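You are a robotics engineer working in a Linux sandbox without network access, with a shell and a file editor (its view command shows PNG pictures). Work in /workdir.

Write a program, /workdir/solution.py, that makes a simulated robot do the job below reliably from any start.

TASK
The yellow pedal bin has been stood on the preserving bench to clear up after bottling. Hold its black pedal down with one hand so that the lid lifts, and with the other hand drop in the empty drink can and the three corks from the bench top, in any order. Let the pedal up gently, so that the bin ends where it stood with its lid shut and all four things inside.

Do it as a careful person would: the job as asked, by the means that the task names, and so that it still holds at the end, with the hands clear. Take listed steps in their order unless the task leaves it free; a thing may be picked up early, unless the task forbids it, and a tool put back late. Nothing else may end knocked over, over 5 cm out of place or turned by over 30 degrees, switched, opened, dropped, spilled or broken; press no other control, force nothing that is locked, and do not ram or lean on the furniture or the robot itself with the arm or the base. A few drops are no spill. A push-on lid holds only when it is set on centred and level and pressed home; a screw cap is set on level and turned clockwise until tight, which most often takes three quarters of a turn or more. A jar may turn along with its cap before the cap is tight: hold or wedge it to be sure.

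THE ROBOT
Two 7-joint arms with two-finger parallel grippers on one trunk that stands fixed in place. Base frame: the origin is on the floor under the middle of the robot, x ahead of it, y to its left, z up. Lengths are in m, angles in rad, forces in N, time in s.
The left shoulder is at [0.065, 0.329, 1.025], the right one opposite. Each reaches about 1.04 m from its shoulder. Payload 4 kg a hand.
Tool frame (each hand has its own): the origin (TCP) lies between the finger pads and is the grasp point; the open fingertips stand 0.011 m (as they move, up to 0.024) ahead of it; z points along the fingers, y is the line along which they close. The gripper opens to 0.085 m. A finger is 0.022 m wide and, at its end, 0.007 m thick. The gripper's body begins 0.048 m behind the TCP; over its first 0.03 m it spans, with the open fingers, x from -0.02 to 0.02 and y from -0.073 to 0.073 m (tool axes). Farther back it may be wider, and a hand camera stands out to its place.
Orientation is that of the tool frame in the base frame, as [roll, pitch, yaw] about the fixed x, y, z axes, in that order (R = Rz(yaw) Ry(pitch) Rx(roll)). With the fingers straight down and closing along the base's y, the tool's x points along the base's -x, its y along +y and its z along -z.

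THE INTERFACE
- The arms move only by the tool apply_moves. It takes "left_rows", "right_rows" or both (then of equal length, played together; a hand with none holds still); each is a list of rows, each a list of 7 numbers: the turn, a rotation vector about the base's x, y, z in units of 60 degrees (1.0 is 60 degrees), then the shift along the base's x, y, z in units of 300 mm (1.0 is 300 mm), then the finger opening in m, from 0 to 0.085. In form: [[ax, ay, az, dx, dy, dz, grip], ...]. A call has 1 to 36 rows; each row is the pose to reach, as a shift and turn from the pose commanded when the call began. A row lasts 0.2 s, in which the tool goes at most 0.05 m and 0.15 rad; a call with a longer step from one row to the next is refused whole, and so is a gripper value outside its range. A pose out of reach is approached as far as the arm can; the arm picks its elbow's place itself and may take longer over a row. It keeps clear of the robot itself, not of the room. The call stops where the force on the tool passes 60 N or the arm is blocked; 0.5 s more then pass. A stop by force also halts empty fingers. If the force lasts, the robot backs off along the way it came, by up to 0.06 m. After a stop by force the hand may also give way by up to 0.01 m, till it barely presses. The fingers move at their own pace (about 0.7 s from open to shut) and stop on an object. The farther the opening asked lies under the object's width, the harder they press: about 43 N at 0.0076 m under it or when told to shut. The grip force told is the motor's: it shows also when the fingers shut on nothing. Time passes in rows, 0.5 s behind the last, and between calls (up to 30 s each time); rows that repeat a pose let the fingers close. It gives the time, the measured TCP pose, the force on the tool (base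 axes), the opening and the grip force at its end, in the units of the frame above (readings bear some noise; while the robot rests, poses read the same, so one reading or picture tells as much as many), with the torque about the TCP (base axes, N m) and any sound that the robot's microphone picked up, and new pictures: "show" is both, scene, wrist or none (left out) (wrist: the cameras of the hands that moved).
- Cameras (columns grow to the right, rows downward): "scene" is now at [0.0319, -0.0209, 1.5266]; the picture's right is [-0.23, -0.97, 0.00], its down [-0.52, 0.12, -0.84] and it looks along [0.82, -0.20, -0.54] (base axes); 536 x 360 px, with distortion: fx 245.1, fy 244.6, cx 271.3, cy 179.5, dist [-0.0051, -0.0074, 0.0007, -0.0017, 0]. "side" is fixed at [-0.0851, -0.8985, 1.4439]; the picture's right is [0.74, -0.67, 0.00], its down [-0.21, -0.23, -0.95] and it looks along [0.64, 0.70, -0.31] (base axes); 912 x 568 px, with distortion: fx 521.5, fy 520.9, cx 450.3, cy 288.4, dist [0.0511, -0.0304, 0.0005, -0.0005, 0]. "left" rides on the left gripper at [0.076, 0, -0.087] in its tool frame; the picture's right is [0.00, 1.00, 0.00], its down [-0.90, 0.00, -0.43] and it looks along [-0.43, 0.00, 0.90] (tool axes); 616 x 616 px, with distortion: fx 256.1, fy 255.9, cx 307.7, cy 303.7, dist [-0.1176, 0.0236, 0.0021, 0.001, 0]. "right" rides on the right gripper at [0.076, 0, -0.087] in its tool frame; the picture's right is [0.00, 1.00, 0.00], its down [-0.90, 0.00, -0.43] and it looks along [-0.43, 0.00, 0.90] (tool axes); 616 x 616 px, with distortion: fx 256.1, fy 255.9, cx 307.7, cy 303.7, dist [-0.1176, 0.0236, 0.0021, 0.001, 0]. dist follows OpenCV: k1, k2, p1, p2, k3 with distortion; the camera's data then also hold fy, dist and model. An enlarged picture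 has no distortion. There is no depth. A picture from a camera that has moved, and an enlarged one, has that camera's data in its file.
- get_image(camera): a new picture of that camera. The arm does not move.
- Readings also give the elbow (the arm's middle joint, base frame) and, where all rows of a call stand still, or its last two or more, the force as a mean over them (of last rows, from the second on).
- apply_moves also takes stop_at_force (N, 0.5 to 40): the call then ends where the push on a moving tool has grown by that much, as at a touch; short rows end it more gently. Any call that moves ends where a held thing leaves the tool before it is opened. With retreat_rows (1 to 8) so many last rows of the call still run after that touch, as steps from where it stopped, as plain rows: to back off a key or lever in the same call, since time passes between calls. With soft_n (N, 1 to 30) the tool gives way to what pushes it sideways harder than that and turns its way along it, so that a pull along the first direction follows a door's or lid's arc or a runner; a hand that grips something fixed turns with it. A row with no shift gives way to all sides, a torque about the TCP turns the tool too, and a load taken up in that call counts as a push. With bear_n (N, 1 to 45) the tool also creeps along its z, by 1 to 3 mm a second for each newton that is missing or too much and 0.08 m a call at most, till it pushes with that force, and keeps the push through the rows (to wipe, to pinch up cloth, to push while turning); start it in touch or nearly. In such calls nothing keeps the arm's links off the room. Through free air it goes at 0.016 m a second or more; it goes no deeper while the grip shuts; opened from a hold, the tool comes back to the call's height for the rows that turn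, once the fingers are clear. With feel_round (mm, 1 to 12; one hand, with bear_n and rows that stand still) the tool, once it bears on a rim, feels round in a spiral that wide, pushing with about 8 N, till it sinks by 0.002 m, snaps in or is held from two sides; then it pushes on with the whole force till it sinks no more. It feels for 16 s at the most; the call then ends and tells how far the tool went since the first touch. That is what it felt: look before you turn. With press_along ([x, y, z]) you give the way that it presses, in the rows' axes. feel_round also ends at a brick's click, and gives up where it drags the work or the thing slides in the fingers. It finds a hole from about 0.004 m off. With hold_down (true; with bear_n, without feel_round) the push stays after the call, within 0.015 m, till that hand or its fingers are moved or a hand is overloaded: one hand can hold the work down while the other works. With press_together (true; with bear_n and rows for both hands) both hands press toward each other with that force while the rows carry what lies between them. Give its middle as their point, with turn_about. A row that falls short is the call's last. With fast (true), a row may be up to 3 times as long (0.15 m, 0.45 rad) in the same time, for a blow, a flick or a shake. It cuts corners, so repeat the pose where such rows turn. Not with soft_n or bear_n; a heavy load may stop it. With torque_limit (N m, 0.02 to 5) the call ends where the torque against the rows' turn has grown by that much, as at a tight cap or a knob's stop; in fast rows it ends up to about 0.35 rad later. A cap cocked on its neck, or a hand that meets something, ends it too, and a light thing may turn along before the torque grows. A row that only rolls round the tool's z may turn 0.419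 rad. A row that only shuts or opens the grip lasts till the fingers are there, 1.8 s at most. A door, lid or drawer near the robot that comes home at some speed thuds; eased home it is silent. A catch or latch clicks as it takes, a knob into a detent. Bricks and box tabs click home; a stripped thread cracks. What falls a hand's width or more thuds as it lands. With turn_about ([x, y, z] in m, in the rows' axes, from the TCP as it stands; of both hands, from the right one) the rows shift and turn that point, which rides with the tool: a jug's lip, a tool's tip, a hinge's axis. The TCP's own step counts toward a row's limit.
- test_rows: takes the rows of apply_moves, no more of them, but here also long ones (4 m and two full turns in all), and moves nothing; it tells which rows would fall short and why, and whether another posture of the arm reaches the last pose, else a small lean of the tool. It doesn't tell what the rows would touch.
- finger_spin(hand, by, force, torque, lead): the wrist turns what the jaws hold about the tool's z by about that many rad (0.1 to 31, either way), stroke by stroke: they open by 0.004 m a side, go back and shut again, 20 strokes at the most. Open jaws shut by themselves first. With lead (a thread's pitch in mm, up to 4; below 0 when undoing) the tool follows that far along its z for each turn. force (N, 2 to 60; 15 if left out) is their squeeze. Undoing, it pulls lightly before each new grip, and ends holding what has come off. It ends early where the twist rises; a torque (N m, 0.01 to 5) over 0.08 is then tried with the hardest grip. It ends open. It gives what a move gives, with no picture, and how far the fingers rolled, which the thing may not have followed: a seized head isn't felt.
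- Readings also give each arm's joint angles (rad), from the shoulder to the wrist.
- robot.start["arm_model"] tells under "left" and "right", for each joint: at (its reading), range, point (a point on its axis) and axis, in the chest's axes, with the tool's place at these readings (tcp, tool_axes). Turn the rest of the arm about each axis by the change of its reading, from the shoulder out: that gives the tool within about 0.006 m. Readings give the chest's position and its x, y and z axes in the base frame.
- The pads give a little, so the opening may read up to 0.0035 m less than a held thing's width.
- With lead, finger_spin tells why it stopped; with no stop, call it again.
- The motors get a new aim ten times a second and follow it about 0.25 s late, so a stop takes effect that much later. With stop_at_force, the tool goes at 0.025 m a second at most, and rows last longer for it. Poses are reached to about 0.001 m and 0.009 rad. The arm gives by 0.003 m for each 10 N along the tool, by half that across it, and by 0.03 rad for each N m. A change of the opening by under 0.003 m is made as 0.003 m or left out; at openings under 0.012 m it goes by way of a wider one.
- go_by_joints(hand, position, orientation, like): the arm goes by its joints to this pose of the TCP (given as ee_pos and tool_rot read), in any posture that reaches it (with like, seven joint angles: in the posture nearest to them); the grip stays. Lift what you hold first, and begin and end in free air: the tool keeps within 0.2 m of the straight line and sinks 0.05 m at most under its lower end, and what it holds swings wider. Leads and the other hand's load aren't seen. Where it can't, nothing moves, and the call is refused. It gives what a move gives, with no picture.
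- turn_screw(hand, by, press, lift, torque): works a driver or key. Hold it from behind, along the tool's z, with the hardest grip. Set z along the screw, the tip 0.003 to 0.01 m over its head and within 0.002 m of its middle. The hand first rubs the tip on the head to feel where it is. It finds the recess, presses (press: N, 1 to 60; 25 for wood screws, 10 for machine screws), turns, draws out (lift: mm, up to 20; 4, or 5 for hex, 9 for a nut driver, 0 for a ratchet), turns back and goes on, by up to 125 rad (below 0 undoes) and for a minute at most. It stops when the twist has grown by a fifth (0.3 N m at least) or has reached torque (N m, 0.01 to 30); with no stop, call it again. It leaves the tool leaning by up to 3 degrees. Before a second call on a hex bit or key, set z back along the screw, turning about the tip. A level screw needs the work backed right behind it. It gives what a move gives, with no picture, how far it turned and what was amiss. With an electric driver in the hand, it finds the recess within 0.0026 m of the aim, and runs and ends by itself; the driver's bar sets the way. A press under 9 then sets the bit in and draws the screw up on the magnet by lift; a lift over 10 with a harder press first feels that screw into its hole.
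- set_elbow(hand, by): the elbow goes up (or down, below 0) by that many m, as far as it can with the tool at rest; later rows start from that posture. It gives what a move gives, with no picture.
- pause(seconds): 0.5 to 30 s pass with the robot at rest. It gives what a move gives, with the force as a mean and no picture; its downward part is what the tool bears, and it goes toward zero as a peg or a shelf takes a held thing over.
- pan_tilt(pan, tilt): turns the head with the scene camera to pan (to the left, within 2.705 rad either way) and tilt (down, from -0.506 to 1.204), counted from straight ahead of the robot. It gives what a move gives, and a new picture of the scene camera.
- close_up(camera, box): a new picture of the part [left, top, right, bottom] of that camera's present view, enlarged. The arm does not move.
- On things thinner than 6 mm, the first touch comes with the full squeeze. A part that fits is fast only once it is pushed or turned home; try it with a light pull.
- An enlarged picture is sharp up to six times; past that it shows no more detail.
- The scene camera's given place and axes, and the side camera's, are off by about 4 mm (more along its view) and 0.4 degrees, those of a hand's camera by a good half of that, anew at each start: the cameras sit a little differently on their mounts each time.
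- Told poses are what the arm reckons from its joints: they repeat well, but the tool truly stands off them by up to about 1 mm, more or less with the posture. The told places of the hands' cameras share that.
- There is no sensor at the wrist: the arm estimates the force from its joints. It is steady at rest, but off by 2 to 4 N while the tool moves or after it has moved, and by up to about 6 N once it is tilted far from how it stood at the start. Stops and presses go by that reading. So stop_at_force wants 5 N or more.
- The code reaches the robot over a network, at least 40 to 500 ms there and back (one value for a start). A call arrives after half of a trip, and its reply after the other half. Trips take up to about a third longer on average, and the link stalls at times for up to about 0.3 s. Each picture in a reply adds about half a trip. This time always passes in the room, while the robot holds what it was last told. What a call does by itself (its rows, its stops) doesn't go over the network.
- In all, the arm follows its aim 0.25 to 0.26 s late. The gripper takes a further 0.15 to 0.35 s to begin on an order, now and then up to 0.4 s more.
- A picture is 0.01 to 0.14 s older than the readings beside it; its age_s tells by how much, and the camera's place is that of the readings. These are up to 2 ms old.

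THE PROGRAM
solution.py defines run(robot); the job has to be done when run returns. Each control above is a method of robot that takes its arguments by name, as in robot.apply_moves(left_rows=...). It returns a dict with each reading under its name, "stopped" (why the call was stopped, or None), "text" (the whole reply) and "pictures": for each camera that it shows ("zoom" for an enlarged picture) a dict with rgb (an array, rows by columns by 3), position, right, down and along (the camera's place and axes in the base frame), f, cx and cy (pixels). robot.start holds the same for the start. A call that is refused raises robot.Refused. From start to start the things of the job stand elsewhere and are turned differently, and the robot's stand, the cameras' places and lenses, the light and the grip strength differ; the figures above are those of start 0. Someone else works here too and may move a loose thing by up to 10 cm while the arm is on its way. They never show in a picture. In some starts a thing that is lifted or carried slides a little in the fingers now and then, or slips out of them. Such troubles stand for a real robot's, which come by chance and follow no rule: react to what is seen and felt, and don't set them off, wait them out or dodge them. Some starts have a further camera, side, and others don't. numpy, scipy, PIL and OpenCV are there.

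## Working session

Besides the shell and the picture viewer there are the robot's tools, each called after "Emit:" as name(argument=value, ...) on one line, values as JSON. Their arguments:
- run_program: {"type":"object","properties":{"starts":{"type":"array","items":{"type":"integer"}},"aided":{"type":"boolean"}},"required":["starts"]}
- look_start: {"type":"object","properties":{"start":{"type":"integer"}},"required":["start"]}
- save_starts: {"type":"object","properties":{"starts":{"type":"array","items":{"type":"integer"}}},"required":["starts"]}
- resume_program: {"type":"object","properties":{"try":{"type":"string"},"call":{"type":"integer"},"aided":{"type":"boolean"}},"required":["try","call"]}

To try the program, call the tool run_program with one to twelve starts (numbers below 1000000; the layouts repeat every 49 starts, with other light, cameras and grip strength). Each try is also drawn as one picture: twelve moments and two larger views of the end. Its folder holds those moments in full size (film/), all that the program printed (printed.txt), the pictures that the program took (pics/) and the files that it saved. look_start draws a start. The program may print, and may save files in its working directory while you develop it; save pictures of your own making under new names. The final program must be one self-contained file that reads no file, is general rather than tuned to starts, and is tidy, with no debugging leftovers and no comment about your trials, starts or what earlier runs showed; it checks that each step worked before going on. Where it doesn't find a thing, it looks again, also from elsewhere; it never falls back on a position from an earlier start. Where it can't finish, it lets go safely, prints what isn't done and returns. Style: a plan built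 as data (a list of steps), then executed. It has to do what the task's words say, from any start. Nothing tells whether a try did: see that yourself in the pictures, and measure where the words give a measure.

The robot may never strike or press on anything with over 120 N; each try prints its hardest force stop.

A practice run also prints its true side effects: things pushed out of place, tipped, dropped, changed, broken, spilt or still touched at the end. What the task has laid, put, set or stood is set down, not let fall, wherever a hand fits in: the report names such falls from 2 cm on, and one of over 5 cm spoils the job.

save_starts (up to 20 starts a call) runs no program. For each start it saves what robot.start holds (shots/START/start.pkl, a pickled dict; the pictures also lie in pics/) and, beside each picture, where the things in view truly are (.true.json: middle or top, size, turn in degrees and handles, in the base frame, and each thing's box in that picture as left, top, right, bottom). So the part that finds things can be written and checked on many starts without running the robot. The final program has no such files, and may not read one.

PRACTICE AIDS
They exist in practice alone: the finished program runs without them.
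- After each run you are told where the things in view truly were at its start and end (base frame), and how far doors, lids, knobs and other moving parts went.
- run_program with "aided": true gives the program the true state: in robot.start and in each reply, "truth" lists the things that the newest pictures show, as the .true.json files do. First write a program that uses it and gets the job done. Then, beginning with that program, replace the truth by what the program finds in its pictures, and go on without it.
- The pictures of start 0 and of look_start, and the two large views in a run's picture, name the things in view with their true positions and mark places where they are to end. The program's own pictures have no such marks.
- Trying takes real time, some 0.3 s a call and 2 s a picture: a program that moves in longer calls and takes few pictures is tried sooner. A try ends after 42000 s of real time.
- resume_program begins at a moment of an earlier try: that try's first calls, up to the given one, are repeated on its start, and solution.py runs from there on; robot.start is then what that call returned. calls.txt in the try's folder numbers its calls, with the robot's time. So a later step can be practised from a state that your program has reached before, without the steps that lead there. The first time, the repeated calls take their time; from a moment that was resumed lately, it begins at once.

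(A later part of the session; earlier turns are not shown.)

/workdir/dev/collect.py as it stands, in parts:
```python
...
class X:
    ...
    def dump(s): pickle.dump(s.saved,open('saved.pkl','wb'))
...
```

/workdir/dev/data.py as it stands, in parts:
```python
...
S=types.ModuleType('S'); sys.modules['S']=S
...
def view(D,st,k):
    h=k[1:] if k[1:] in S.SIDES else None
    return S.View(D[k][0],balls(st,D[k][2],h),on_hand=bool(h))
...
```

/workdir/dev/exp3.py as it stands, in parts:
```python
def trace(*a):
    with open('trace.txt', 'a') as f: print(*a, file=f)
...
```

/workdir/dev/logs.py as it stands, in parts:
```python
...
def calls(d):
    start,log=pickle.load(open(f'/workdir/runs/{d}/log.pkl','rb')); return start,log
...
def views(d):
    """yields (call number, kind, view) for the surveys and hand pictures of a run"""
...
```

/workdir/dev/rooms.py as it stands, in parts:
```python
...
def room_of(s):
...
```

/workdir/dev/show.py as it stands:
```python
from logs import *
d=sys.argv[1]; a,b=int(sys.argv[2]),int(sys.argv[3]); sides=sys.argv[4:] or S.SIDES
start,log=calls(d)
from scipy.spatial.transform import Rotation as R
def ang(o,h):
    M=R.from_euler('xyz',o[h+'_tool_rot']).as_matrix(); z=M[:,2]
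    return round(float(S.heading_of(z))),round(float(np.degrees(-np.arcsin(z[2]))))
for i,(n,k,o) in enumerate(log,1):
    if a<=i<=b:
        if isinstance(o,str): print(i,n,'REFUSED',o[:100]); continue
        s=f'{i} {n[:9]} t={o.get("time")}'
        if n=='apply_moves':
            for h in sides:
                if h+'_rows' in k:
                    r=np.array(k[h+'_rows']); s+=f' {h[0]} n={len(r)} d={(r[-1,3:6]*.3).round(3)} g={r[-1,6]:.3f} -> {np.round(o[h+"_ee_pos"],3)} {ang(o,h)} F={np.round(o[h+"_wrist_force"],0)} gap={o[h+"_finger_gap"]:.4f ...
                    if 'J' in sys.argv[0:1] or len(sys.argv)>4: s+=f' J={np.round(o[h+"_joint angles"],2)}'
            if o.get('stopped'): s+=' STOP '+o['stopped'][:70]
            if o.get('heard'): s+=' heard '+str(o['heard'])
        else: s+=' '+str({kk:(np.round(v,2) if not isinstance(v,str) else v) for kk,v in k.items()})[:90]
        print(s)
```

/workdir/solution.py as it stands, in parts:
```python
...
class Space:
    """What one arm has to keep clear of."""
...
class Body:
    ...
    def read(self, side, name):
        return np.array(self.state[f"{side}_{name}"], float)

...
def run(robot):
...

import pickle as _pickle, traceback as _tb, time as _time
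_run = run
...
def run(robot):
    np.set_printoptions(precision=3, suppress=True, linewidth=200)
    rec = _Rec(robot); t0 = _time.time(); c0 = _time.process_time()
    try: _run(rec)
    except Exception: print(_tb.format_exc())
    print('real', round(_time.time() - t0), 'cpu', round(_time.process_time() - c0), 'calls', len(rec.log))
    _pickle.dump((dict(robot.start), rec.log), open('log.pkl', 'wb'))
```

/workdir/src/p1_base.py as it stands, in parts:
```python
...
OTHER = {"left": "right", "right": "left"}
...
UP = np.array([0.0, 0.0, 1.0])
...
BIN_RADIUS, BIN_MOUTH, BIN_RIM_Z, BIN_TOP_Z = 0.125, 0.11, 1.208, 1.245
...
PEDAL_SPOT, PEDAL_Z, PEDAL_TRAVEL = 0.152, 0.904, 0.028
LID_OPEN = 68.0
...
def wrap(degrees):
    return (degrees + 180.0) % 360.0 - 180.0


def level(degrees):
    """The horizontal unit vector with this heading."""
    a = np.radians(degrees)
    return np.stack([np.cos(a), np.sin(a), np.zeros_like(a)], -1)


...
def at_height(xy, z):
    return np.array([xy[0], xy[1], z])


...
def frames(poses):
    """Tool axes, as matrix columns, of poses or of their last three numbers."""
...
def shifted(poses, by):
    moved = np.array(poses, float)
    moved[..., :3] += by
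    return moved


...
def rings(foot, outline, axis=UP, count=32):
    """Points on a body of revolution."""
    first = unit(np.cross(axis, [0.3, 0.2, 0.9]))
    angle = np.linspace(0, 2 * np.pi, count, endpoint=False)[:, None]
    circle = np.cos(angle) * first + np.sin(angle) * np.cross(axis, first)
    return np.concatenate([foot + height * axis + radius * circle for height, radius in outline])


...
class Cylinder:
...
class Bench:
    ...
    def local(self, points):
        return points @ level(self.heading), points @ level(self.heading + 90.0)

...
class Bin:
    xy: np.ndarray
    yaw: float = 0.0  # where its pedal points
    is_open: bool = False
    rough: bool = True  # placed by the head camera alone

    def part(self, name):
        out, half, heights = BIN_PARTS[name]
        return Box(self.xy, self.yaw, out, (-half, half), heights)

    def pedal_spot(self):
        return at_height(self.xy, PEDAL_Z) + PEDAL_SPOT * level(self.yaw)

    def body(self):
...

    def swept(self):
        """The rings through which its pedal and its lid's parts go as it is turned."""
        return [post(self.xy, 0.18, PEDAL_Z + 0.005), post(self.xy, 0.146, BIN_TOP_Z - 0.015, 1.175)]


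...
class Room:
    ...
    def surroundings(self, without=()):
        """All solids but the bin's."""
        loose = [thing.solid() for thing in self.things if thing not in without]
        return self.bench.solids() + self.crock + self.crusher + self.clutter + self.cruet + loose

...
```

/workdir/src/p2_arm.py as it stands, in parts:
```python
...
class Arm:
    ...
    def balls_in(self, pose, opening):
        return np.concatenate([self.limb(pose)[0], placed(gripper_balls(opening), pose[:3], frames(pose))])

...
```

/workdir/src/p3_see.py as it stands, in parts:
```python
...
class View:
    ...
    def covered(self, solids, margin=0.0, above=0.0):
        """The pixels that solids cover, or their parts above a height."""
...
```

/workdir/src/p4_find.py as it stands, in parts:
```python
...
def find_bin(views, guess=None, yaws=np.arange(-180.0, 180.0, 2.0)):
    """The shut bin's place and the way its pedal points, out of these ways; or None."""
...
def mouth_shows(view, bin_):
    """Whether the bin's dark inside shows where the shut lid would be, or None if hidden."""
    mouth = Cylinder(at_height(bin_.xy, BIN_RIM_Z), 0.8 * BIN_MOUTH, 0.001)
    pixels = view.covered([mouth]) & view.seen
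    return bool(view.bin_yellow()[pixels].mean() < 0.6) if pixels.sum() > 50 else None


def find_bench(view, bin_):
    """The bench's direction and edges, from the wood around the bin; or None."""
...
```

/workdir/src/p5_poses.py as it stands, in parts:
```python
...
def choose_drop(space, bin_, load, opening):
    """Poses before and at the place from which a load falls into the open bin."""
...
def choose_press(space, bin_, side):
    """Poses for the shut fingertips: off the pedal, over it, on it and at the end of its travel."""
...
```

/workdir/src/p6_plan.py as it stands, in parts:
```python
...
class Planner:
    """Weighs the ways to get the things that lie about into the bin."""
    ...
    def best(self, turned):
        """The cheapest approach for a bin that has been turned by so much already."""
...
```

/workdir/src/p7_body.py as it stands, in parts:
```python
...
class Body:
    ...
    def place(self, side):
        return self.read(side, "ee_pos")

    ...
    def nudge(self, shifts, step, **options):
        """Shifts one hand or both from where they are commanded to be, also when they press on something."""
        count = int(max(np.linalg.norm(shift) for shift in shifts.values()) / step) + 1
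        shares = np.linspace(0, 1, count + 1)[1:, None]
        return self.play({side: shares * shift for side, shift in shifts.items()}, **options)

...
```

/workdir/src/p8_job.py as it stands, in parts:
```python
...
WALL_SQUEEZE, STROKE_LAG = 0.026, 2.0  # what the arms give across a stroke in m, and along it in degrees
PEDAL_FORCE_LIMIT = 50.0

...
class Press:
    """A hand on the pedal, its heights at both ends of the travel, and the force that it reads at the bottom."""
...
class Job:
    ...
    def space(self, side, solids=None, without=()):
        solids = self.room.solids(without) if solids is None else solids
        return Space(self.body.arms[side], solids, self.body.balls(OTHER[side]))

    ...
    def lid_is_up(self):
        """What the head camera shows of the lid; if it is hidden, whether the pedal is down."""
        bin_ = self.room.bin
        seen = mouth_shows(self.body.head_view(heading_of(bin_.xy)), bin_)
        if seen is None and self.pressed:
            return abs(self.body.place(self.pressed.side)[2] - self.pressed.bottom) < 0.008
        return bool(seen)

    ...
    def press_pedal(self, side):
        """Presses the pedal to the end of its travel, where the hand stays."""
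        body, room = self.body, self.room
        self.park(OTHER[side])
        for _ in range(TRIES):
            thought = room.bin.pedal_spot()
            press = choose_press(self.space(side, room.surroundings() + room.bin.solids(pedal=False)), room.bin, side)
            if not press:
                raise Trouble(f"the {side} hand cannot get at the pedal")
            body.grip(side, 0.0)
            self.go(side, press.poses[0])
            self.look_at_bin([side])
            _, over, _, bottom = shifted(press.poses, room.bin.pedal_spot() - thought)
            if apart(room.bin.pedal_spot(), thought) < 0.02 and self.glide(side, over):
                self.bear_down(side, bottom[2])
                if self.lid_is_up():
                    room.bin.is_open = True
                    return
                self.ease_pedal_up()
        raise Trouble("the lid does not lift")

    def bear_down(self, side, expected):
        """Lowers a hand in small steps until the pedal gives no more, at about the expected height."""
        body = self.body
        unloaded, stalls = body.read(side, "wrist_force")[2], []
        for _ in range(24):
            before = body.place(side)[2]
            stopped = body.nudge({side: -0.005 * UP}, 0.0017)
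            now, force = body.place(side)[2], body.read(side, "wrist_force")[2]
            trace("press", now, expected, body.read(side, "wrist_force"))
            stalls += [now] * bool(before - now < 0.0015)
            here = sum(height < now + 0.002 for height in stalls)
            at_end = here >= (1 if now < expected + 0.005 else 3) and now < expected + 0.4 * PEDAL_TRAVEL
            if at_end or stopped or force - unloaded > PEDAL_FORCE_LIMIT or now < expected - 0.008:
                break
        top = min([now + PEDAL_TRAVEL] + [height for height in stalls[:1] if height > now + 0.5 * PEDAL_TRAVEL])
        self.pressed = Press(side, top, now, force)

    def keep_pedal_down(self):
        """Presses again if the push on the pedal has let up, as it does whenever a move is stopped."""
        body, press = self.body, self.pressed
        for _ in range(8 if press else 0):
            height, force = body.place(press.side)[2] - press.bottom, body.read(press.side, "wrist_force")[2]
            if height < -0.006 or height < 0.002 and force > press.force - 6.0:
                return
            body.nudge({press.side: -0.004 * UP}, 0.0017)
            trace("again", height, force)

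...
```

```bash
cd /workdir/dev; python3 show.py 023_start60 26 50 right | cut -c1-250; python3 show.py 021_start42 90 104 right | cut -c1-250; ls ../runs/023_start60/film; python3 - <<'E'
from logs import *
for d,a,b in (('023_start60',26,52),('021_start42',88,108)):
    start,log=calls(d)
    for i in range(a,b):
        n,k,o=log[i-1]
        if n=='go_by_joints':
            M=S.Rotation.from_euler('xyz',k['orientation']).as_matrix(); print(d,i,np.round(k['position'],3),'z',M[:,2],'x',M[:,0])
        if not isinstance(o,str) and o.get('pictures') and n!='close_up':
            print(d,i,n,[(t['name'],t['centre'],t.get('yaw'),t.get('now')) for t in o['truth'] if 'recycling' in t['name']])
E
```

```text
26 apply_mov t=54.3 r n=2 d=[0. 0. 0.] g=0.000 -> [ 0.487 -0.098  1.05 ] (18, 68) F=[-0. -1.  1.] gap=0.0000 gf=35 J=[ 0.53  0.18 -0.03  1.72  0.13  0.87 -0.31]
27 go_by_joi t=57.5 {'hand': 'right', 'position': array([ 0.65, -0.11,  1.02]), 'orientation': array([-3.14, -
28 go_by_joi t=61.6 {'hand': 'right', 'position': array([ 0.77, -0.09,  0.99]), 'orientation': array([ 3.14, -
29 pan_tilt t=62.8 {'pan': np.float64(0.08), 'tilt': np.float64(0.66)}
30 close_up t=None {'camera': 'scene', 'box': array([203,  53, 339, 209])}
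31 get_image t=None {'camera': 'right'}
32 apply_mov t=66.0 r n=7 d=[ 0.019  0.052 -0.052] g=0.000 -> [ 0.789 -0.039  0.94 ] (53, 40) F=[-1.  0.  1.] gap=0.0000 gf=35 J=[ 0.14  0.88 -0.05  1.21 -1.02  0.62  1.5 ]
33 apply_mov t=67.3 r n=3 d=[-0.    -0.    -0.005] g=0.000 -> [ 0.788 -0.039  0.934] (53, 40) F=[-0.  1.  3.] gap=0.0000 gf=34 J=[ 0.14  0.88 -0.06  1.22 -1.03  0.61  1.52]
34 apply_mov t=68.6 r n=3 d=[-0.    -0.    -0.005] g=0.000 -> [ 0.789 -0.038  0.93 ] (53, 40) F=[-1.  0.  3.] gap=0.0000 gf=35 J=[ 0.14  0.89 -0.06  1.22 -1.03  0.6   1.53]
35 apply_mov t=69.9 r n=3 d=[-0.    -0.    -0.005] g=0.000 -> [ 0.789 -0.038  0.928] (53, 40) F=[-2. -1.  6.] gap=0.0000 gf=33 J=[ 0.13  0.89 -0.07  1.23 -1.04  0.59  1.54]
36 apply_mov t=71.2 r n=3 d=[-0.    -0.    -0.005] g=0.000 -> [ 0.789 -0.038  0.928] (53, 40) F=[-4. -2. 11.] gap=0.0000 gf=33 J=[ 0.13  0.89 -0.08  1.23 -1.05  0.59  1.55]
37 apply_mov t=72.6 r n=3 d=[-0.    -0.    -0.005] g=0.000 -> [ 0.789 -0.038  0.928] (53, 39) F=[-6. -3. 15.] gap=0.0000 gf=33 J=[ 0.12  0.9  -0.09  1.23 -1.05  0.58  1.57]
38 apply_mov t=73.9 r n=3 d=[-0.    -0.    -0.005] g=0.000 -> [ 0.789 -0.039  0.924] (53, 39) F=[-6. -2. 16.] gap=0.0000 gf=33 J=[ 0.12  0.9  -0.1   1.24 -1.06  0.58  1.58]
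39 apply_mov t=75.3 r n=3 d=[-0.    -0.    -0.005] g=0.000 -> [ 0.789 -0.039  0.918] (53, 39) F=[-6. -2. 15.] gap=0.0000 gf=33 J=[ 0.11  0.91 -0.11  1.24 -1.07  0.56  1.6 ]
40 apply_mov t=76.6 r n=3 d=[-0.    -0.    -0.005] g=0.000 -> [ 0.789 -0.038  0.911] (53, 39) F=[-5. -2. 13.] gap=0.0000 gf=33 J=[ 0.11  0.92 -0.12  1.24 -1.07  0.56  1.61]
41 apply_mov t=77.9 r n=3 d=[-0.    -0.    -0.005] g=0.000 -> [ 0.789 -0.038  0.908] (53, 39) F=[-7. -3. 16.] gap=0.0000 gf=33 J=[ 0.1   0.92 -0.13  1.25 -1.08  0.55  1.62] heard click
42 apply_mov t=79.2 r n=3 d=[-0.    -0.    -0.005] g=0.000 -> [ 0.789 -0.038  0.908] (53, 39) F=[-9. -4. 21.] gap=0.0000 gf=33 J=[ 0.1   0.93 -0.13  1.25 -1.08  0.54  1.63]
43 apply_mov t=80.5 r n=3 d=[-0.    -0.    -0.005] g=0.000 -> [ 0.789 -0.038  0.908] (53, 39) F=[-11.  -5.  25.] gap=0.0000 gf=33 J=[ 0.09  0.93 -0.14  1.25 -1.09  0.54  1.65]
44 apply_mov t=81.8 r n=3 d=[-0.    -0.    -0.005] g=0.000 -> [ 0.794 -0.038  0.903] (52, 38) F=[-0. -2. 25.] gap=0.0000 gf=33 J=[ 0.09  0.94 -0.16  1.25 -1.1   0.52  1.68]
45 apply_mov t=83.2 r n=3 d=[-0.    -0.    -0.005] g=0.000 -> [ 0.794 -0.038  0.903] (52, 38) F=[-3. -3. 31.] gap=0.0000 gf=33 J=[ 0.08  0.94 -0.17  1.25 -1.11  0.51  1.69]
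46 apply_mov t=84.5 r n=3 d=[-0.    -0.    -0.005] g=0.000 -> [ 0.794 -0.038  0.9  ] (52, 38) F=[-2. -3. 31.] gap=0.0000 gf=32 J=[ 0.08  0.95 -0.18  1.25 -1.11  0.5   1.7 ]
47 apply_mov t=85.8 r n=3 d=[-0.    -0.    -0.005] g=0.000 -> [ 0.795 -0.038  0.898] (52, 38) F=[-2. -3. 32.] gap=0.0000 gf=33 J=[ 0.07  0.96 -0.19  1.25 -1.12  0.5   1.71]
48 apply_mov t=87.6 r n=3 d=[-0.    -0.    -0.005] g=0.000 -> [ 0.795 -0.039  0.902] (52, 37) F=[-4. -2.  8.] gap=0.0000 gf=33 J=[ 0.06  0.95 -0.21  1.26 -1.12  0.49  1.73] STOP stopped in row 3 (right hand): the arm was blocked; the commanded pose
49 pan_tilt t=88.9 {'pan': np.float64(0.08), 'tilt': np.float64(0.66)}
50 apply_mov t=90.7
90 pan_tilt t=176.8 {'pan': np.float64(-0.08), 'tilt': np.float64(0.66)}
91 close_up t=None {'camera': 'scene', 'box': array([213,  78, 326, 208])}
92 get_image t=None {'camera': 'right'}
93 apply_mov t=179.8 r n=8 d=[ 0.052  0.051 -0.052] g=0.000 -> [ 0.848 -0.225  0.939] (49, 40) F=[-0. -0. -2.] gap=0.0000 gf=30 J=[-0.12  0.97 -0.01  1.   -0.97  0.86  1.53]
94 apply_mov t=181.1 r n=3 d=[-0.    -0.    -0.005] g=0.000 -> [ 0.848 -0.225  0.935] (49, 40) F=[-1. -1. -2.] gap=0.0000 gf=30 J=[-0.13  0.98 -0.02  1.   -0.98  0.85  1.54]
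95 apply_mov t=182.3 r n=3 d=[-0.    -0.    -0.005] g=0.000 -> [ 0.848 -0.225  0.93 ] (49, 40) F=[-1. -2. -1.] gap=0.0000 gf=29 J=[-0.13  0.98 -0.02  1.01 -0.98  0.85  1.55]
96 apply_mov t=183.6 r n=3 d=[-0.    -0.    -0.005] g=0.000 -> [ 0.848 -0.225  0.928] (49, 40) F=[0. 0. 0.] gap=0.0000 gf=27 J=[-0.13  0.99 -0.03  1.01 -0.98  0.84  1.56]
97 apply_mov t=184.8 r n=3 d=[-0.    -0.    -0.005] g=0.000 -> [ 0.848 -0.225  0.928] (49, 39) F=[-2.  0.  5.] gap=0.0000 gf=27 J=[-0.13  0.99 -0.03  1.01 -0.99  0.84  1.57]
98 apply_mov t=186.1 r n=3 d=[-0.    -0.    -0.005] g=0.000 -> [ 0.848 -0.225  0.928] (49, 39) F=[-4. -0. 10.] gap=0.0000 gf=27 J=[-0.14  0.99 -0.04  1.02 -0.99  0.84  1.58]
99 apply_mov t=187.3 r n=3 d=[-0.    -0.    -0.005] g=0.000 -> [ 0.848 -0.225  0.925] (49, 39) F=[-6. -2. 13.] gap=0.0000 gf=26 J=[-0.14  1.   -0.04  1.02 -0.99  0.83  1.59]
100 apply_mov t=188.6 r n=3 d=[-0.    -0.    -0.005] g=0.000 -> [ 0.848 -0.225  0.919] (49, 39) F=[-6. -2. 12.] gap=0.0000 gf=27 J=[-0.14  1.   -0.05  1.02 -1.    0.82  1.6 ]
101 apply_mov t=189.8 r n=3 d=[-0.    -0.    -0.005] g=0.000 -> [ 0.848 -0.225  0.912] (49, 39) F=[-7. -3. 11.] gap=0.0000 gf=27 J=[-0.14  1.01 -0.05  1.03 -1.    0.82  1.61]
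102 apply_mov t=191.1 r n=3 d=[-0.    -0.    -0.005] g=0.000 -> [ 0.848 -0.225  0.907] (49, 39) F=[-6. -4. 12.] gap=0.0000 gf=27 J=[-0.14  1.02 -0.06  1.03 -1.    0.81  1.61] heard click
103 apply_mov t=192.3 r n=3 d=[-0.    -0.    -0.005] g=0.000 -> [ 0.848 -0.225  0.907] (49, 39) F=[-9. -5. 18.] gap=0.0000 gf=27 J=[-0.15  1.02 -0.06  1.03 -1.01  0.81  1.62]
104 pan_tilt t=193.4 {'pan': np.float64(-0.08), 'tilt': np.float64(0.66)}
00_0s.png
01_19s.png
02_45s.png
03_69s.png
04_89s.png
05_116s.png
06_133s.png
07_167s.png
08_207s.png
09_243s.png
10_293s.png
11_328s.png
023_start60 27 [ 0.652 -0.109  1.024] z [ 0.457  0.289 -0.841] x [0.714 0.446 0.541]
023_start60 28 [ 0.77  -0.09   0.991] z [ 0.457  0.615 -0.643] x [0.384 0.516 0.766]
023_start60 29 pan_tilt [('yellow recycling bin', [0.912, 0.075, 1.032], -49.0, None), ('yellow recycling bin pedal', [0.799, -0.023, 0.899], None, -0.0), ('yellow recycling bin lid', [0.911, 0.074, 1.223], None, -0.0)]
023_start60 31 get_image [('yellow recycling bin', [0.912, 0.075, 1.032], -49.0, None), ('yellow recycling bin pedal', [0.799, -0.023, 0.899], None, -0.0), ('yellow recycling bin lid', [0.911, 0.074, 1.223], None, -0.0)]
023_start60 49 pan_tilt [('yellow recycling bin', [0.903, 0.091, 1.032], -41.0, None), ('yellow recycling bin pedal', [0.806, -0.022, 0.875], None, 5.6)]
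023_start60 51 [0.296 0.401 1.078] z [ 0.095  0.056 -0.994] x [0.854 0.509 0.11 ]
021_start42 88 [ 0.615 -0.359  1.036] z [ 0.55   0.166 -0.819] x [0.784 0.236 0.574]
021_start42 89 [ 0.796 -0.276  0.991] z [ 0.5    0.581 -0.643] x [0.419 0.487 0.766]
021_start42 90 pan_tilt [('yellow recycling bin', [0.912, -0.079, 1.032], -22.0, None), ('yellow recycling bin pedal', [0.857, -0.218, 0.899], None, -0.0), ('yellow recycling bin lid', [0.912, -0.08, 1.223], None, -0.0)]
021_start42 92 get_image [('yellow recycling bin', [0.912, -0.079, 1.032], -22.0, None), ('yellow recycling bin pedal', [0.857, -0.218, 0.899], None, -0.0), ('yellow recycling bin lid', [0.912, -0.08, 1.223], None, -0.0)]
021_start42 104 pan_tilt [('yellow recycling bin', [0.912, -0.079, 1.032], -22.0, None), ('yellow recycling bin pedal', [0.857, -0.218, 0.879], None, 4.8)]
021_start42 106 [0.295 0.369 1.092] z [ 0.104  0.067 -0.992] x [0.836 0.534 0.124]
021_start42 107 [0.38  0.172 1.034] z [ 0.267  0.05  -0.962] x [0.946 0.179 0.272]
```

```bash
cd /workdir/dev; python3 - <<'E'
from logs import *
ims=[]
for d,i in (('023_start60',49),('021_start42',104)):
    start,log=calls(d); p=log[i-1][2]['pictures']['scene']['rgb']
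    ims.append(cv2.resize(p[0:230,150:400],None,fx=3.4,fy=3.4,interpolation=cv2.INTER_CUBIC))
cv2.imwrite('/workdir/view/a.png',np.hstack(ims)[...,::-1])
E
```

```text
(no output)
```

View /workdir/view/a.png

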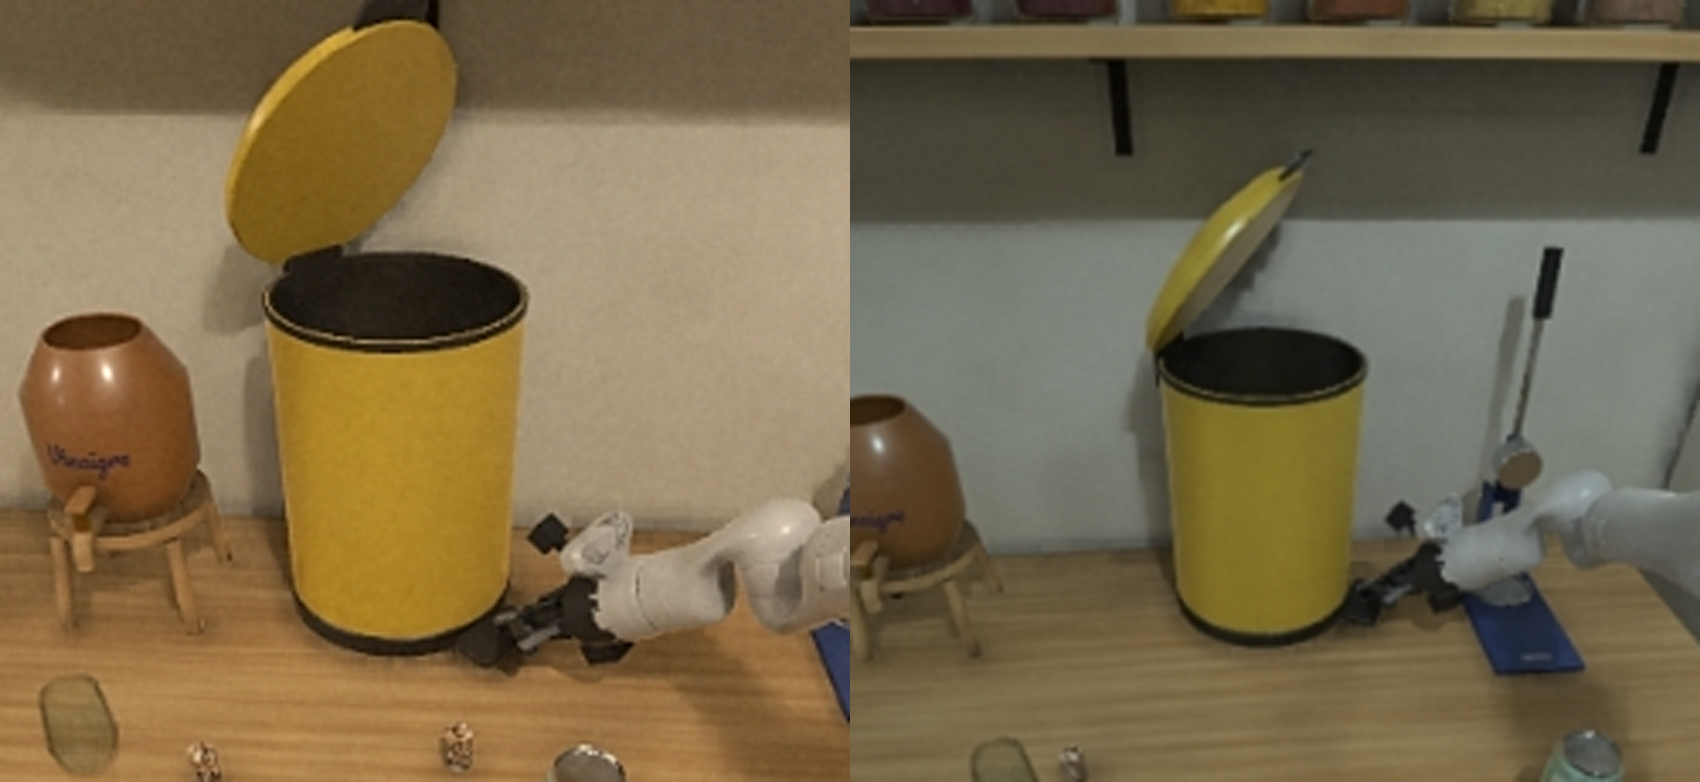

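View /workdir/runs/023_start60/film/04_89s.png

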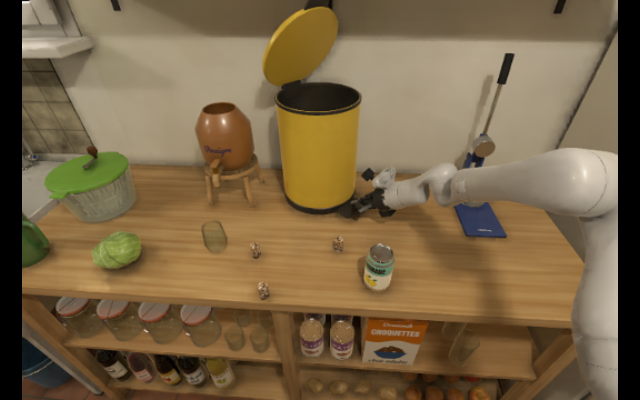

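```bash
cd /workdir/dev; cat > replay.py <<'E'
"""Replays a logged run against the solution.py stored in its folder (or the current src)."""
from logs import *
class Diverged(BaseException): pass
class Refused(Exception): pass
class Fake:
    Refused=Refused
    def __init__(s,d,upto=None): s.start,s.log=calls(d); s.i=0; s.upto=upto
    def __getattr__(s,name):
        def f(**kw):
            if s.i>=len(s.log) or s.upto and s.i>=s.upto: raise Diverged(f'end at {s.i}')
            n,k,o=s.log[s.i]
            if n!=name: raise Diverged(f'call {s.i+1}: {name} vs {n}')
            s.i+=1
            if isinstance(o,str): raise Refused(o)
            return o
        return f
def module(d):
    M=types.ModuleType('M'); sys.modules['M']=M
    txt=open(f'/workdir/runs/{d}/solution.py').read(); txt=txt[:txt.index('import pickle as _pickle')]
    exec(compile(txt,'old.py','exec'),M.__dict__); M.trace=lambda *a:None
    return M
def convert(x,M):
    """the same objects as instances of the current classes"""
    if isinstance(x,(list,tuple)): return type(x)(convert(y,M) for y in x)
    if isinstance(x,dict): return {k:convert(v,M) for k,v in x.items()}
    if type(x).__module__=='M' :
        y=object.__new__(getattr(S,type(x).__name__)); y.__dict__.update(convert(x.__dict__,M)); return y
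    return x
def failed_routes(d):
    M=module(d); out=[]; orig=M.Space.route; fake=Fake(d)
    def route(self,*a):
        try: r=orig(self,*a); out.append((fake.i,True,convert(self,M),convert(a,M))); return r
        except M.Trouble: out.append((fake.i,False,convert(self,M),convert(a,M))); raise
    M.Space.route=route
    try: M.run(fake)
    except Diverged as e: print(e)
    return out
if __name__=='__main__':
    for d in sys.argv[1:]:
        R=failed_routes(d); pickle.dump(R,open(f'routes_{d}.pkl','wb')); print(d,len(R),[(i,a[0],a[1]) for i,ok,s,a in R if not ok])
E
python3 replay.py 023_start66 019_start19; python3 - <<'E'
from logs import *
start,log=calls('023_start67')
ims=[]
for i,(n,k,o) in enumerate(log,1):
    if n=='pan_tilt' and 50<i<90: print(i,o['time']); ims.append(cv2.resize(o['pictures']['scene']['rgb'][0:230,150:400],None,fx=3,fy=3))
cv2.imwrite('/workdir/view/a.png',np.hstack(ims)[...,::-1])
E
```

```text
drop_in: there is no clear way for the arm
Done.
023_start66 41 [(127, array([  0.524,  -0.469,   1.007, -17.506,  67.5  ,   0.   ]), array([  0.593,  -0.046,   1.301, -15.748, -12.   ,   0.   ]))]
drop_in: there is no clear way for the arm
a cork has slipped out of the fingers
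drop_in: there is no clear way for the arm
Done.
019_start19 65 [(140, array([ 0.825,  0.258,  0.931, 15.383, 30.   ,  0.   ]), array([ 0.618, -0.046,  1.277, -4.232,  0.   ,  0.   ])), (238, array([ 0.834,  0.248,  0.931, 14.698, 30.   ,  0.   ]), array([ 0.618, -0.05 ,  1.277, -4.538,  0.   ,  0.   ]))]
60 104.0
85 147.9old.py:1388: UserWarning: Gimbal lock detected. Setting third angle to zero since it is not possible to uniquely determine all angles.
```

View /workdir/view/a.png

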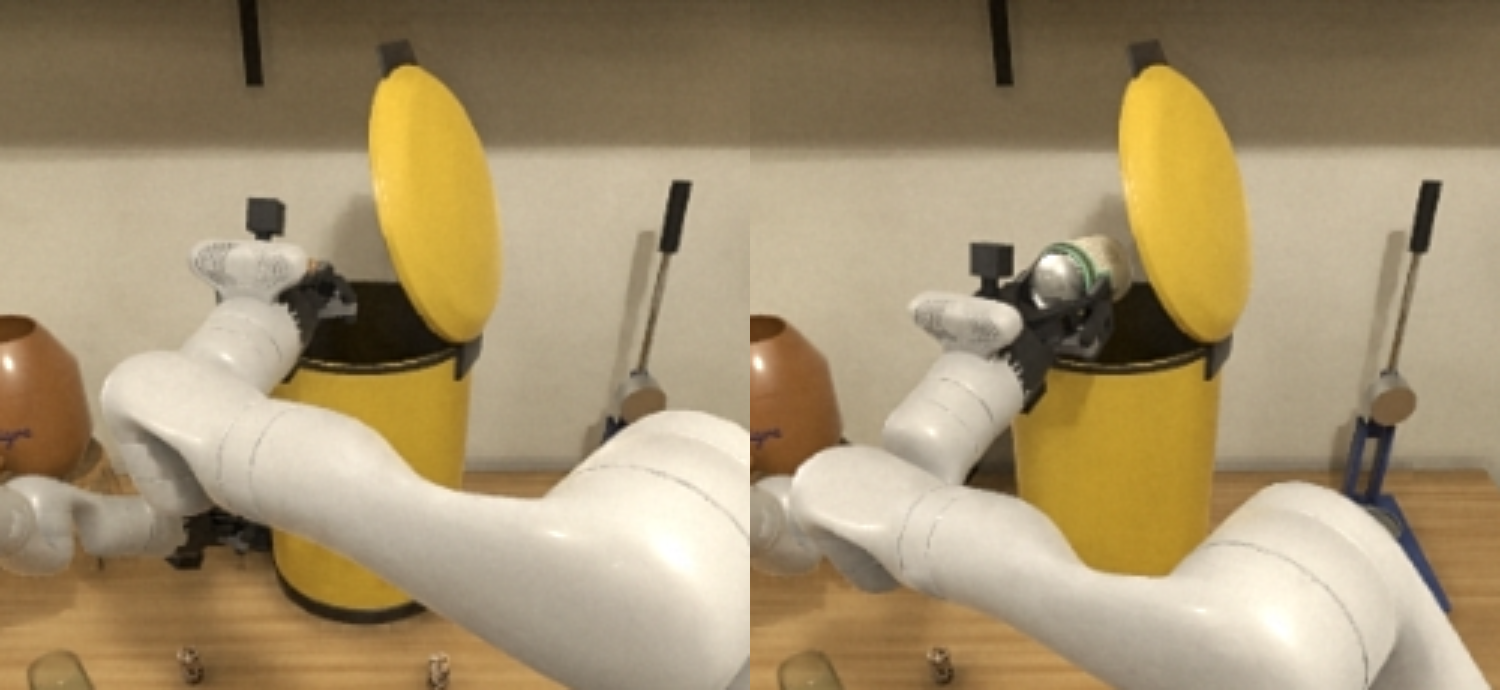

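```bash
cd /workdir; grep -n "is_open\|LID_OPEN\|raised_lid" src/*.py; cat dev/t_plan.py dev/rooms.py
```

```text
src/p1_base.py:45:LID_OPEN = 68.0
src/p1_base.py:239:    is_open: bool = False
src/p1_base.py:250:        return post(self.xy, BIN_RADIUS, BIN_RIM_Z if self.is_open else BIN_TOP_Z)
src/p1_base.py:252:    def raised_lid(self):
src/p1_base.py:253:        ahead, angle = level(self.yaw), np.radians(LID_OPEN)
src/p1_base.py:261:        lid = self.raised_lid() if self.is_open else [self.part("tab")]
src/p6_plan.py:50:        opened, fixed = replace(turned, is_open=True), room.surroundings(room.things)
src/p8_job.py:114:        new.yaw, new.is_open = old.yaw + wrap(new.yaw - old.yaw), old.is_open
src/p8_job.py:330:            over_mouth = self.room.bin.is_open and apart(thing.xy, self.room.bin.xy) < BIN_RADIUS + 0.03
src/p8_job.py:446:                    room.bin.is_open = True
src/p8_job.py:489:        self.pressed, self.room.bin.is_open = None, False
src/p8_job.py:495:        self.room.bin.is_open = self.lid_is_up()
src/p8_job.py:496:        if self.room.bin.is_open:
src/p8_job.py:502:        if self.room.bin and self.room.bin.is_open:
from rooms import *
for s in eval(sys.argv[1]):
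    room,arms,parks=room_of(s); t0=time.time(); pl=S.Planner(room,arms,parks,[])
    st=S.choose_stroke({h:pl.space(h,room.surroundings()+room.bin.swept()) for h in S.SIDES},room.bin,90.)
    try: a=pl.best(0.)
    except S.Trouble as e: print(s,'FAIL',e,st); continue
    print(s,room.bin.xy.round(2),round(room.bin.yaw),'turn',a.turn,a.pedal_hand,round(a.cost,1),[(h[0],t.kind,t.xy.round(2).tolist(),p.round(2).tolist()) for h,t,p in a.moves],'| stroke',st and (int(st[1]),[st[0][h].round(2).tolist()[:4] for h in S.SIDES]) if a.turn else '',round(time.time()-t0),flush=True)
from data import *
def room_of(s):
    d=load(s); T=truth(s); b=tbin(T); g=lambda n:[np.array(t['centre']) for t in T if t['name']==n]
    hd=45. if s%49 in(1,22) else 0.
    be=S.Bench(hd,0,0,0)
    if g('lettuce'): off=np.array(be.local(g('lettuce')[0]))-[.55,.6]
    elif g('vinegar crock tap'): off=np.array(be.local(g('vinegar crock tap')[0]))-[.765,.38]
    else: off={1:np.array([0,0.]),22:np.array([.05,0]),3:np.array([0,.21])}.get(s%49)
    if off is None: print('no offset',s); off=np.zeros(2)
    be=S.Bench(hd,.452+off[0],1.05+off[0],-.66+off[1]); P=lambda x,y:be.point(x+off[0],y+off[1])[:2]
    fx=S.crock_solids(P(.886,.381),hd)+S.crusher_solids(P(.712,-.42),hd)
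    cl=[S.post(P(.56,.615),.054,.946),S.post(P(.76,.78),.08,.99),S.post(P(.545,.87),.046,1.03)]
    room=S.Room(b,be,fx[:8],fx[8:],cl,[S.post(c,.033,.947) for c in g('vinegar cruet')],[S.Thing('can',c[:2]) for c in g('empty lemonade can')]+[S.Thing('cork',c[:2]) for c in g('cork')])
    arms={h:S.Arm(d,h) for h in S.SIDES}; az=S.heading_of(b.xy)
    parks={h:np.r_[S.at_height(arms[h].shoulder,1.14)+.26*S.level(az+55*S.OUTWARD[h]),az+55*S.OUTWARD[h],90,0] for h in S.SIDES}
    return room,arms,parks
```

```bash
cd /workdir; python3 - <<'E'
p='src/p1_base.py'; s=open(p).read()
s=s.replace('''    yaw: float = 0.0  # where its pedal points
    is_open: bool = False
    rough: bool = True  # placed by the head camera alone
''','''    yaw: float = 0.0    # where its pedal points
    lid: float = 0.0    # how far its lid is raised
    rough: bool = True  # placed by the head camera alone
''')
s=s.replace("BIN_RIM_Z if self.is_open else BIN_TOP_Z","BIN_RIM_Z if self.lid else BIN_TOP_Z")
old=s[s.index("    def raised_lid(self):"):s.index("    def swept(self):")]
new='''    def lid_axes(self):
        """The middle of the lid's rim, the way from there to its tab, and the way in which it bulges."""
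        axes = frames([self.yaw, -self.lid, 0.0])
        return at_height(self.xy, BIN_RIM_Z) + BIN_RADIUS * (axes[:, 2] - level(self.yaw)), axes[:, 2], axes[:, 0]

    def raised_lid(self):
        middle, along, normal = self.lid_axes()
        return [Cylinder(middle + 0.015 * normal, BIN_RADIUS + 0.003, 0.022, normal),
                Cylinder(middle + 0.12 * along + 0.004 * normal, 0.04, 0.008, normal)]

    def opened(self, bench):
        """The bin with its lid as far up as the pedal takes it, or until it meets the wall."""
        for lid in np.arange(LID_OPEN, 0.0, -2.0):
            middle, _, normal = replace(self, lid=lid).lid_axes()
            if bench.local(rings(middle, ((0.006, BIN_RADIUS + 0.003),), normal))[0].max() < bench.wall:
                break
        return replace(self, lid=lid)

    def solids(self, pedal=True):
        lid = self.raised_lid() if self.lid else [self.part("tab")]
        return [self.body(), self.part("hinge")] + lid + [self.part("pedal")] * pedal

'''
s=s.replace(old,new); open(p,'w').write(s)
p='src/p6_plan.py'; s=open(p).read()
s=s.replace("replace(turned, is_open=True)","turned.opened(room.bench)"); open(p,'w').write(s)
p='src/p4_find.py'; s=open(p).read()
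s=s.replace('''    pixels = view.covered([mouth]) & view.seen
''','''    pixels = view.covered([mouth]) & view.seen & ~view.covered(bin_.raised_lid() if bin_.lid else [], 0.015)
'''); open(p,'w').write(s)
p='src/p8_job.py'; s=open(p).read()
s=s.replace("new.yaw, new.is_open = old.yaw + wrap(new.yaw - old.yaw), old.is_open","new.yaw, new.lid = old.yaw + wrap(new.yaw - old.yaw), old.lid")
s=s.replace("over_mouth = self.room.bin.is_open and","over_mouth = self.room.bin.lid and")
s=s.replace('''                if self.lid_is_up():
                    room.bin.is_open = True
                    return
''','''                if self.lid_is_up():
                    return
''')
s=s.replace("self.pressed, self.room.bin.is_open = None, False","self.pressed, self.room.bin.lid = None, 0.0")
s=s.replace('''        self.room.bin.is_open = self.lid_is_up()
        if self.room.bin.is_open:
            raise''','''        self.room.bin.lid = LID_OPEN * self.lid_is_up()
        if self.room.bin.lid:
            raise''')
s=s.replace("if self.room.bin and self.room.bin.is_open:","if self.room.bin and self.room.bin.lid:")
old=s[s.index("    def bear_down("):s.index("    def keep_pedal_down(")]
new='''    def bear_down(self, side, top):
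        """Lowers a hand in small steps, from over the pedal's expected top until the pedal gives no more."""
        body = self.body
        unloaded, touched = body.read(side, "wrist_force")[2], False
        for _ in range(20):
            before = body.place(side)[2]
            stopped = body.nudge({side: -0.005 * UP}, 0.0017)
            now, force = body.place(side)[2], body.read(side, "wrist_force")[2] - unloaded
            trace("press", now, top, body.read(side, "wrist_force"))
            stalled = before - now < 0.0015
            if stalled and not touched and now > top - 0.008:
                top, touched = now, True
            if stalled and now < top - 0.008 or stopped or force > PEDAL_FORCE_LIMIT or now < top - PEDAL_TRAVEL - 0.008:
                break
        share = np.clip((top - now) / PEDAL_TRAVEL, 0.1, 1.0)
        if share < 0.9:  # the lid has met the wall, and is not to be pushed against it
            body.nudge({side: 0.003 * UP}, 0.0017)
        self.pressed = Press(side, min(top, now + PEDAL_TRAVEL), now, body.read(side, "wrist_force")[2])
        self.room.bin.lid = share * LID_OPEN

'''
s=s.replace(old,new)
s=s.replace('''            _, over, _, bottom = shifted(press.poses, room.bin.pedal_spot() - thought)''','''            _, over, on, _ = shifted(press.poses, room.bin.pedal_spot() - thought)''')
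s=s.replace("self.bear_down(side, bottom[2])","self.bear_down(side, on[2])")
s=s.replace("PEDAL_FORCE_LIMIT = 50.0","PEDAL_FORCE_LIMIT = 45.0")
open(p,'w').write(s)
E
cd dev; cat > t_lid2.py <<'E'
from rooms import *
for x,y,yaw in((.912,.075,-139),(.912,-.079,-112),(.887,-.098,-124),(.895,.048,-70),(.908,-.107,94)):
    print(S.Bin(np.array([x,y]),yaw).opened(S.Bench(0,.45,1.05,0)).lid)
b=S.Bin(np.array([.8,.1]),30,68.); print(b.lid_axes())
for s in range(49):
    room,arms,parks=room_of(s)
    if room.bench.wall-room.bench.local(S.at_height(room.bin.xy,0))[0]>.19: continue
    pl=S.Planner(room,arms,parks,[]); a=pl.best(0.)
    turned=S.replace(room.bin,yaw=room.bin.yaw+a.turn); fixed=room.surroundings(room.things)
    press=S.choose_press(pl.space(a.pedal_hand,fixed+turned.solids(pedal=False)),turned,a.pedal_hand)
    pressing=arms[a.pedal_hand].balls_in(press.poses[-1],0.); out=[]
    for lid in (68,56,48,42,36,30):
        o=S.replace(turned,lid=lid); d=S.choose_drop(pl.space(S.OTHER[a.pedal_hand],fixed+o.solids(),pressing),o,S.CAN_LOAD,S.FULL_OPEN)
        out.append(d and round(float(d.cost),1))
    print(s,room.bin.xy,round(room.bench.wall,3),'yaw',room.bin.yaw,'turn',a.turn,a.pedal_hand,round(a.cost,1),'lid',turned.opened(room.bench).lid,out,flush=True)
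E
python3 t_lid2.py
```

```text
42.0
42.0
68.0
68.0
68.0
(array([0.732, 0.061, 1.324]), array([0.324, 0.187, 0.927]), array([-0.803, -0.464,  0.375]))
3 [0.867 0.107] 1.05 yaw 62.0 turn 30.0 left 5.2 lid 68.0 [0.8, 2.1, None, None, None, None]
7 [0.895 0.048] 1.05 yaw -70.0 turn 0.0 right 4.7 lid 68.0 [1.0, None, None, None, None, None]
11 [0.912 0.075] 1.05 yaw -139.0 turn 45.0 right 6.8 lid 68.0 [0.7, 0.9, 2.0, None, None, None]
14 [0.875 0.047] 1.05 yaw -64.0 turn 0.0 right 3.2 lid 68.0 [1.9, None, None, None, None, None]
16 [ 0.908 -0.107] 1.05 yaw 94.0 turn 0.0 left 3.5 lid 68.0 [0.7, 0.8, 1.8, None, None, None]
22 [0.795 0.509] 1.1 yaw -135.0 turn 0.0 right 5.5 lid 68.0 [0.7, 1.0, 1.9, None, None, None]
23 [ 0.92 -0.13] 1.05 yaw 161.0 turn -75.0 left 6.0 lid 68.0 [0.8, 1.0, 2.1, None, None, None]
25 [0.874 0.015] 1.05 yaw -151.0 turn 0.0 right 1.9 lid 68.0 [0.6, 0.8, 1.8, None, None, None]
27 [0.878 0.001] 1.05 yaw 51.0 turn 60.0 left 7.3 lid 68.0 [0.6, 0.9, 1.8, None, None, None]
29 [ 0.928 -0.057] 1.1 yaw 125.0 turn 0.0 right 5.6 lid 68.0 [1.0, 1.3, 2.6, None, None, None]
30 [ 0.919 -0.172] 1.1 yaw -131.0 turn 0.0 right 3.8 lid 68.0 [0.8, 1.0, 2.2, None, None, None]
31 [ 0.917 -0.052] 1.05 yaw 141.0 turn 45.0 right 7.2 lid 68.0 [0.7, 1.2, 2.4, None, None, None]
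33 [ 0.922 -0.196] 1.1 yaw 30.0 turn 60.0 left 6.2 lid 68.0 [0.7, 0.8, 1.7, None, None, None]
35 [ 0.9   -0.074] 1.05 yaw 111.0 turn 0.0 left 6.6 lid 66.0 [0.6, 0.8, 1.7, None, None, None]
36 [ 0.945 -0.188] 1.1 yaw -89.0 turn -30.0 right 6.5 lid 68.0 [1.7, None, None, None, None, None]
38 [0.879 0.008] 1.05 yaw 145.0 turn 0.0 left 1.3 lid 68.0 [0.6, 0.8, 1.8, None, None, None]
39 [ 0.905 -0.166] 1.05 yaw 138.0 turn 30.0 right 8.6 lid 68.0 [1.1, 2.2, None, None, None, None]
40 [ 0.919 -0.094] 1.05 yaw -101.0 turn 15.0 right 6.4 lid 68.0 [1.5, None, None, None, None, None]
41 [0.89  0.049] 1.05 yaw 136.0 turn 0.0 left 1.6 lid 68.0 [0.6, 0.9, 2.0, None, None, None]
42 [ 0.916 -0.078] 1.05 yaw -56.0 turn -30.0 right 8.2 lid 68.0 [1.2, None, None, None, None, None]
43 [ 0.937 -0.138] 1.1 yaw -69.0 turn -60.0 right 7.3 lid 68.0 [0.8, 1.0, 2.2, None, None, None]
46 [0.951 0.044] 1.1 yaw 168.0 turn 0.0 left 4.7 lid 68.0 [0.7, 1.1, None, None, None, None]
47 [ 0.887 -0.098] 1.05 yaw -46.0 turn -60.0 right 5.3 lid 68.0 [0.7, 0.9, 1.9, None, None, None]
```

```bash
cd /workdir/dev; cat > t_wall.py <<'E'
from logs import *
from rooms import room_of
import os
S.trace=lambda *a:None
E=[]
for d in sorted(glob.glob('/workdir/runs/019_*')+glob.glob('/workdir/runs/02[13]_*')):
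    d=os.path.basename(d); s=int(d.split('start')[1])%49
    R=room_of(s)[0]
    sv=[f for n,k,f in views(d) if k=='survey'][0](); b=S.find_bin([sv]); be=S.find_bench(sv,b)
    g=be.wall-be.local(S.at_height(b.xy,0))[0]; gt=R.bench.wall-R.bench.local(S.at_height(R.bin.xy,0))[0]
    E.append(g-gt); print(d,'gap %.3f true %.3f err %.3f  bin err'%(g,gt,g-gt),b.xy-R.bin.xy,'heading %.1f'%be.heading)
print(np.mean(E),np.std(E))
E
python3 t_wall.py
```

```text
019_start1 gap 0.385 true 0.381 err 0.004  bin err [0.001 0.007] heading 45.6
019_start19 gap 0.360 true 0.345 err 0.015  bin err [0.013 0.002] heading -0.4
019_start22 gap 0.170 true 0.178 err -0.008  bin err [-0.005 -0.003] heading 44.9
019_start33 gap 0.175 true 0.178 err -0.003  bin err [-0.003  0.008] heading 0.5
019_start36 gap 0.155 true 0.155 err 0.000  bin err [0.011 0.   ] heading 0.4
019_start4 gap 0.190 true 0.190 err 0.000  bin err [-0.001  0.002] heading -0.2
019_start43 gap 0.170 true 0.163 err 0.007  bin err [0.012 0.012] heading -1.1
019_start6 gap 0.365 true 0.372 err -0.007  bin err [ 0.003 -0.001] heading 0.1
021_start1 gap 0.385 true 0.381 err 0.004  bin err [0.    0.007] heading 45.6
021_start33 gap 0.175 true 0.178 err -0.003  bin err [-0.004  0.008] heading 0.7
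021_start34 gap 0.210 true 0.208 err 0.002  bin err [ 0.001 -0.002] heading 0.3
021_start36 gap 0.155 true 0.155 err 0.000  bin err [0.011 0.   ] heading 0.4
021_start4 gap 0.190 true 0.190 err 0.000  bin err [-0.001  0.002] heading -0.1
021_start42 gap 0.135 true 0.134 err 0.001  bin err [0.003 0.004] heading 0.1
021_start43 gap 0.170 true 0.163 err 0.007  bin err [0.012 0.012] heading -1.1
021_start47 gap 0.160 true 0.163 err -0.003  bin err [-0.005 -0.002] heading 0.3
023_start56 gap 0.155 true 0.155 err 0.000  bin err [0.001 0.007] heading 0.0
023_start57 gap 0.205 true 0.206 err -0.001  bin err [0.004 0.004] heading -0.2
023_start59 gap 0.280 true 0.283 err -0.003  bin err [0.006 0.001] heading 0.0
023_start60 gap 0.140 true 0.138 err 0.002  bin err [0.014 0.006] heading 1.0
023_start61 gap 0.225 true 0.223 err 0.002  bin err [-0.008  0.004] heading 0.9
023_start62 gap 0.255 true 0.252 err 0.003  bin err [-0.002 -0.006] heading -0.7
023_start63 gap 0.175 true 0.175 err 0.000  bin err [ 0.001 -0.001] heading -0.2
023_start64 gap 0.365 true 0.363 err 0.002  bin err [ 0.    -0.001] heading 0.1
023_start65 gap 0.140 true 0.142 err -0.002  bin err [-0.008 -0.   ] heading -0.1
023_start66 gap 0.360 true 0.354 err 0.006  bin err [0.009 0.002] heading -0.1
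023_start67 gap 0.235 true 0.232 err 0.003  bin err [0.011 0.001] heading 0.4
023_start69 gap 0.230 true 0.230 err 0.000  bin err [0.005 0.003] heading 0.2
0.000996902595436924 0.00443155051205643
```

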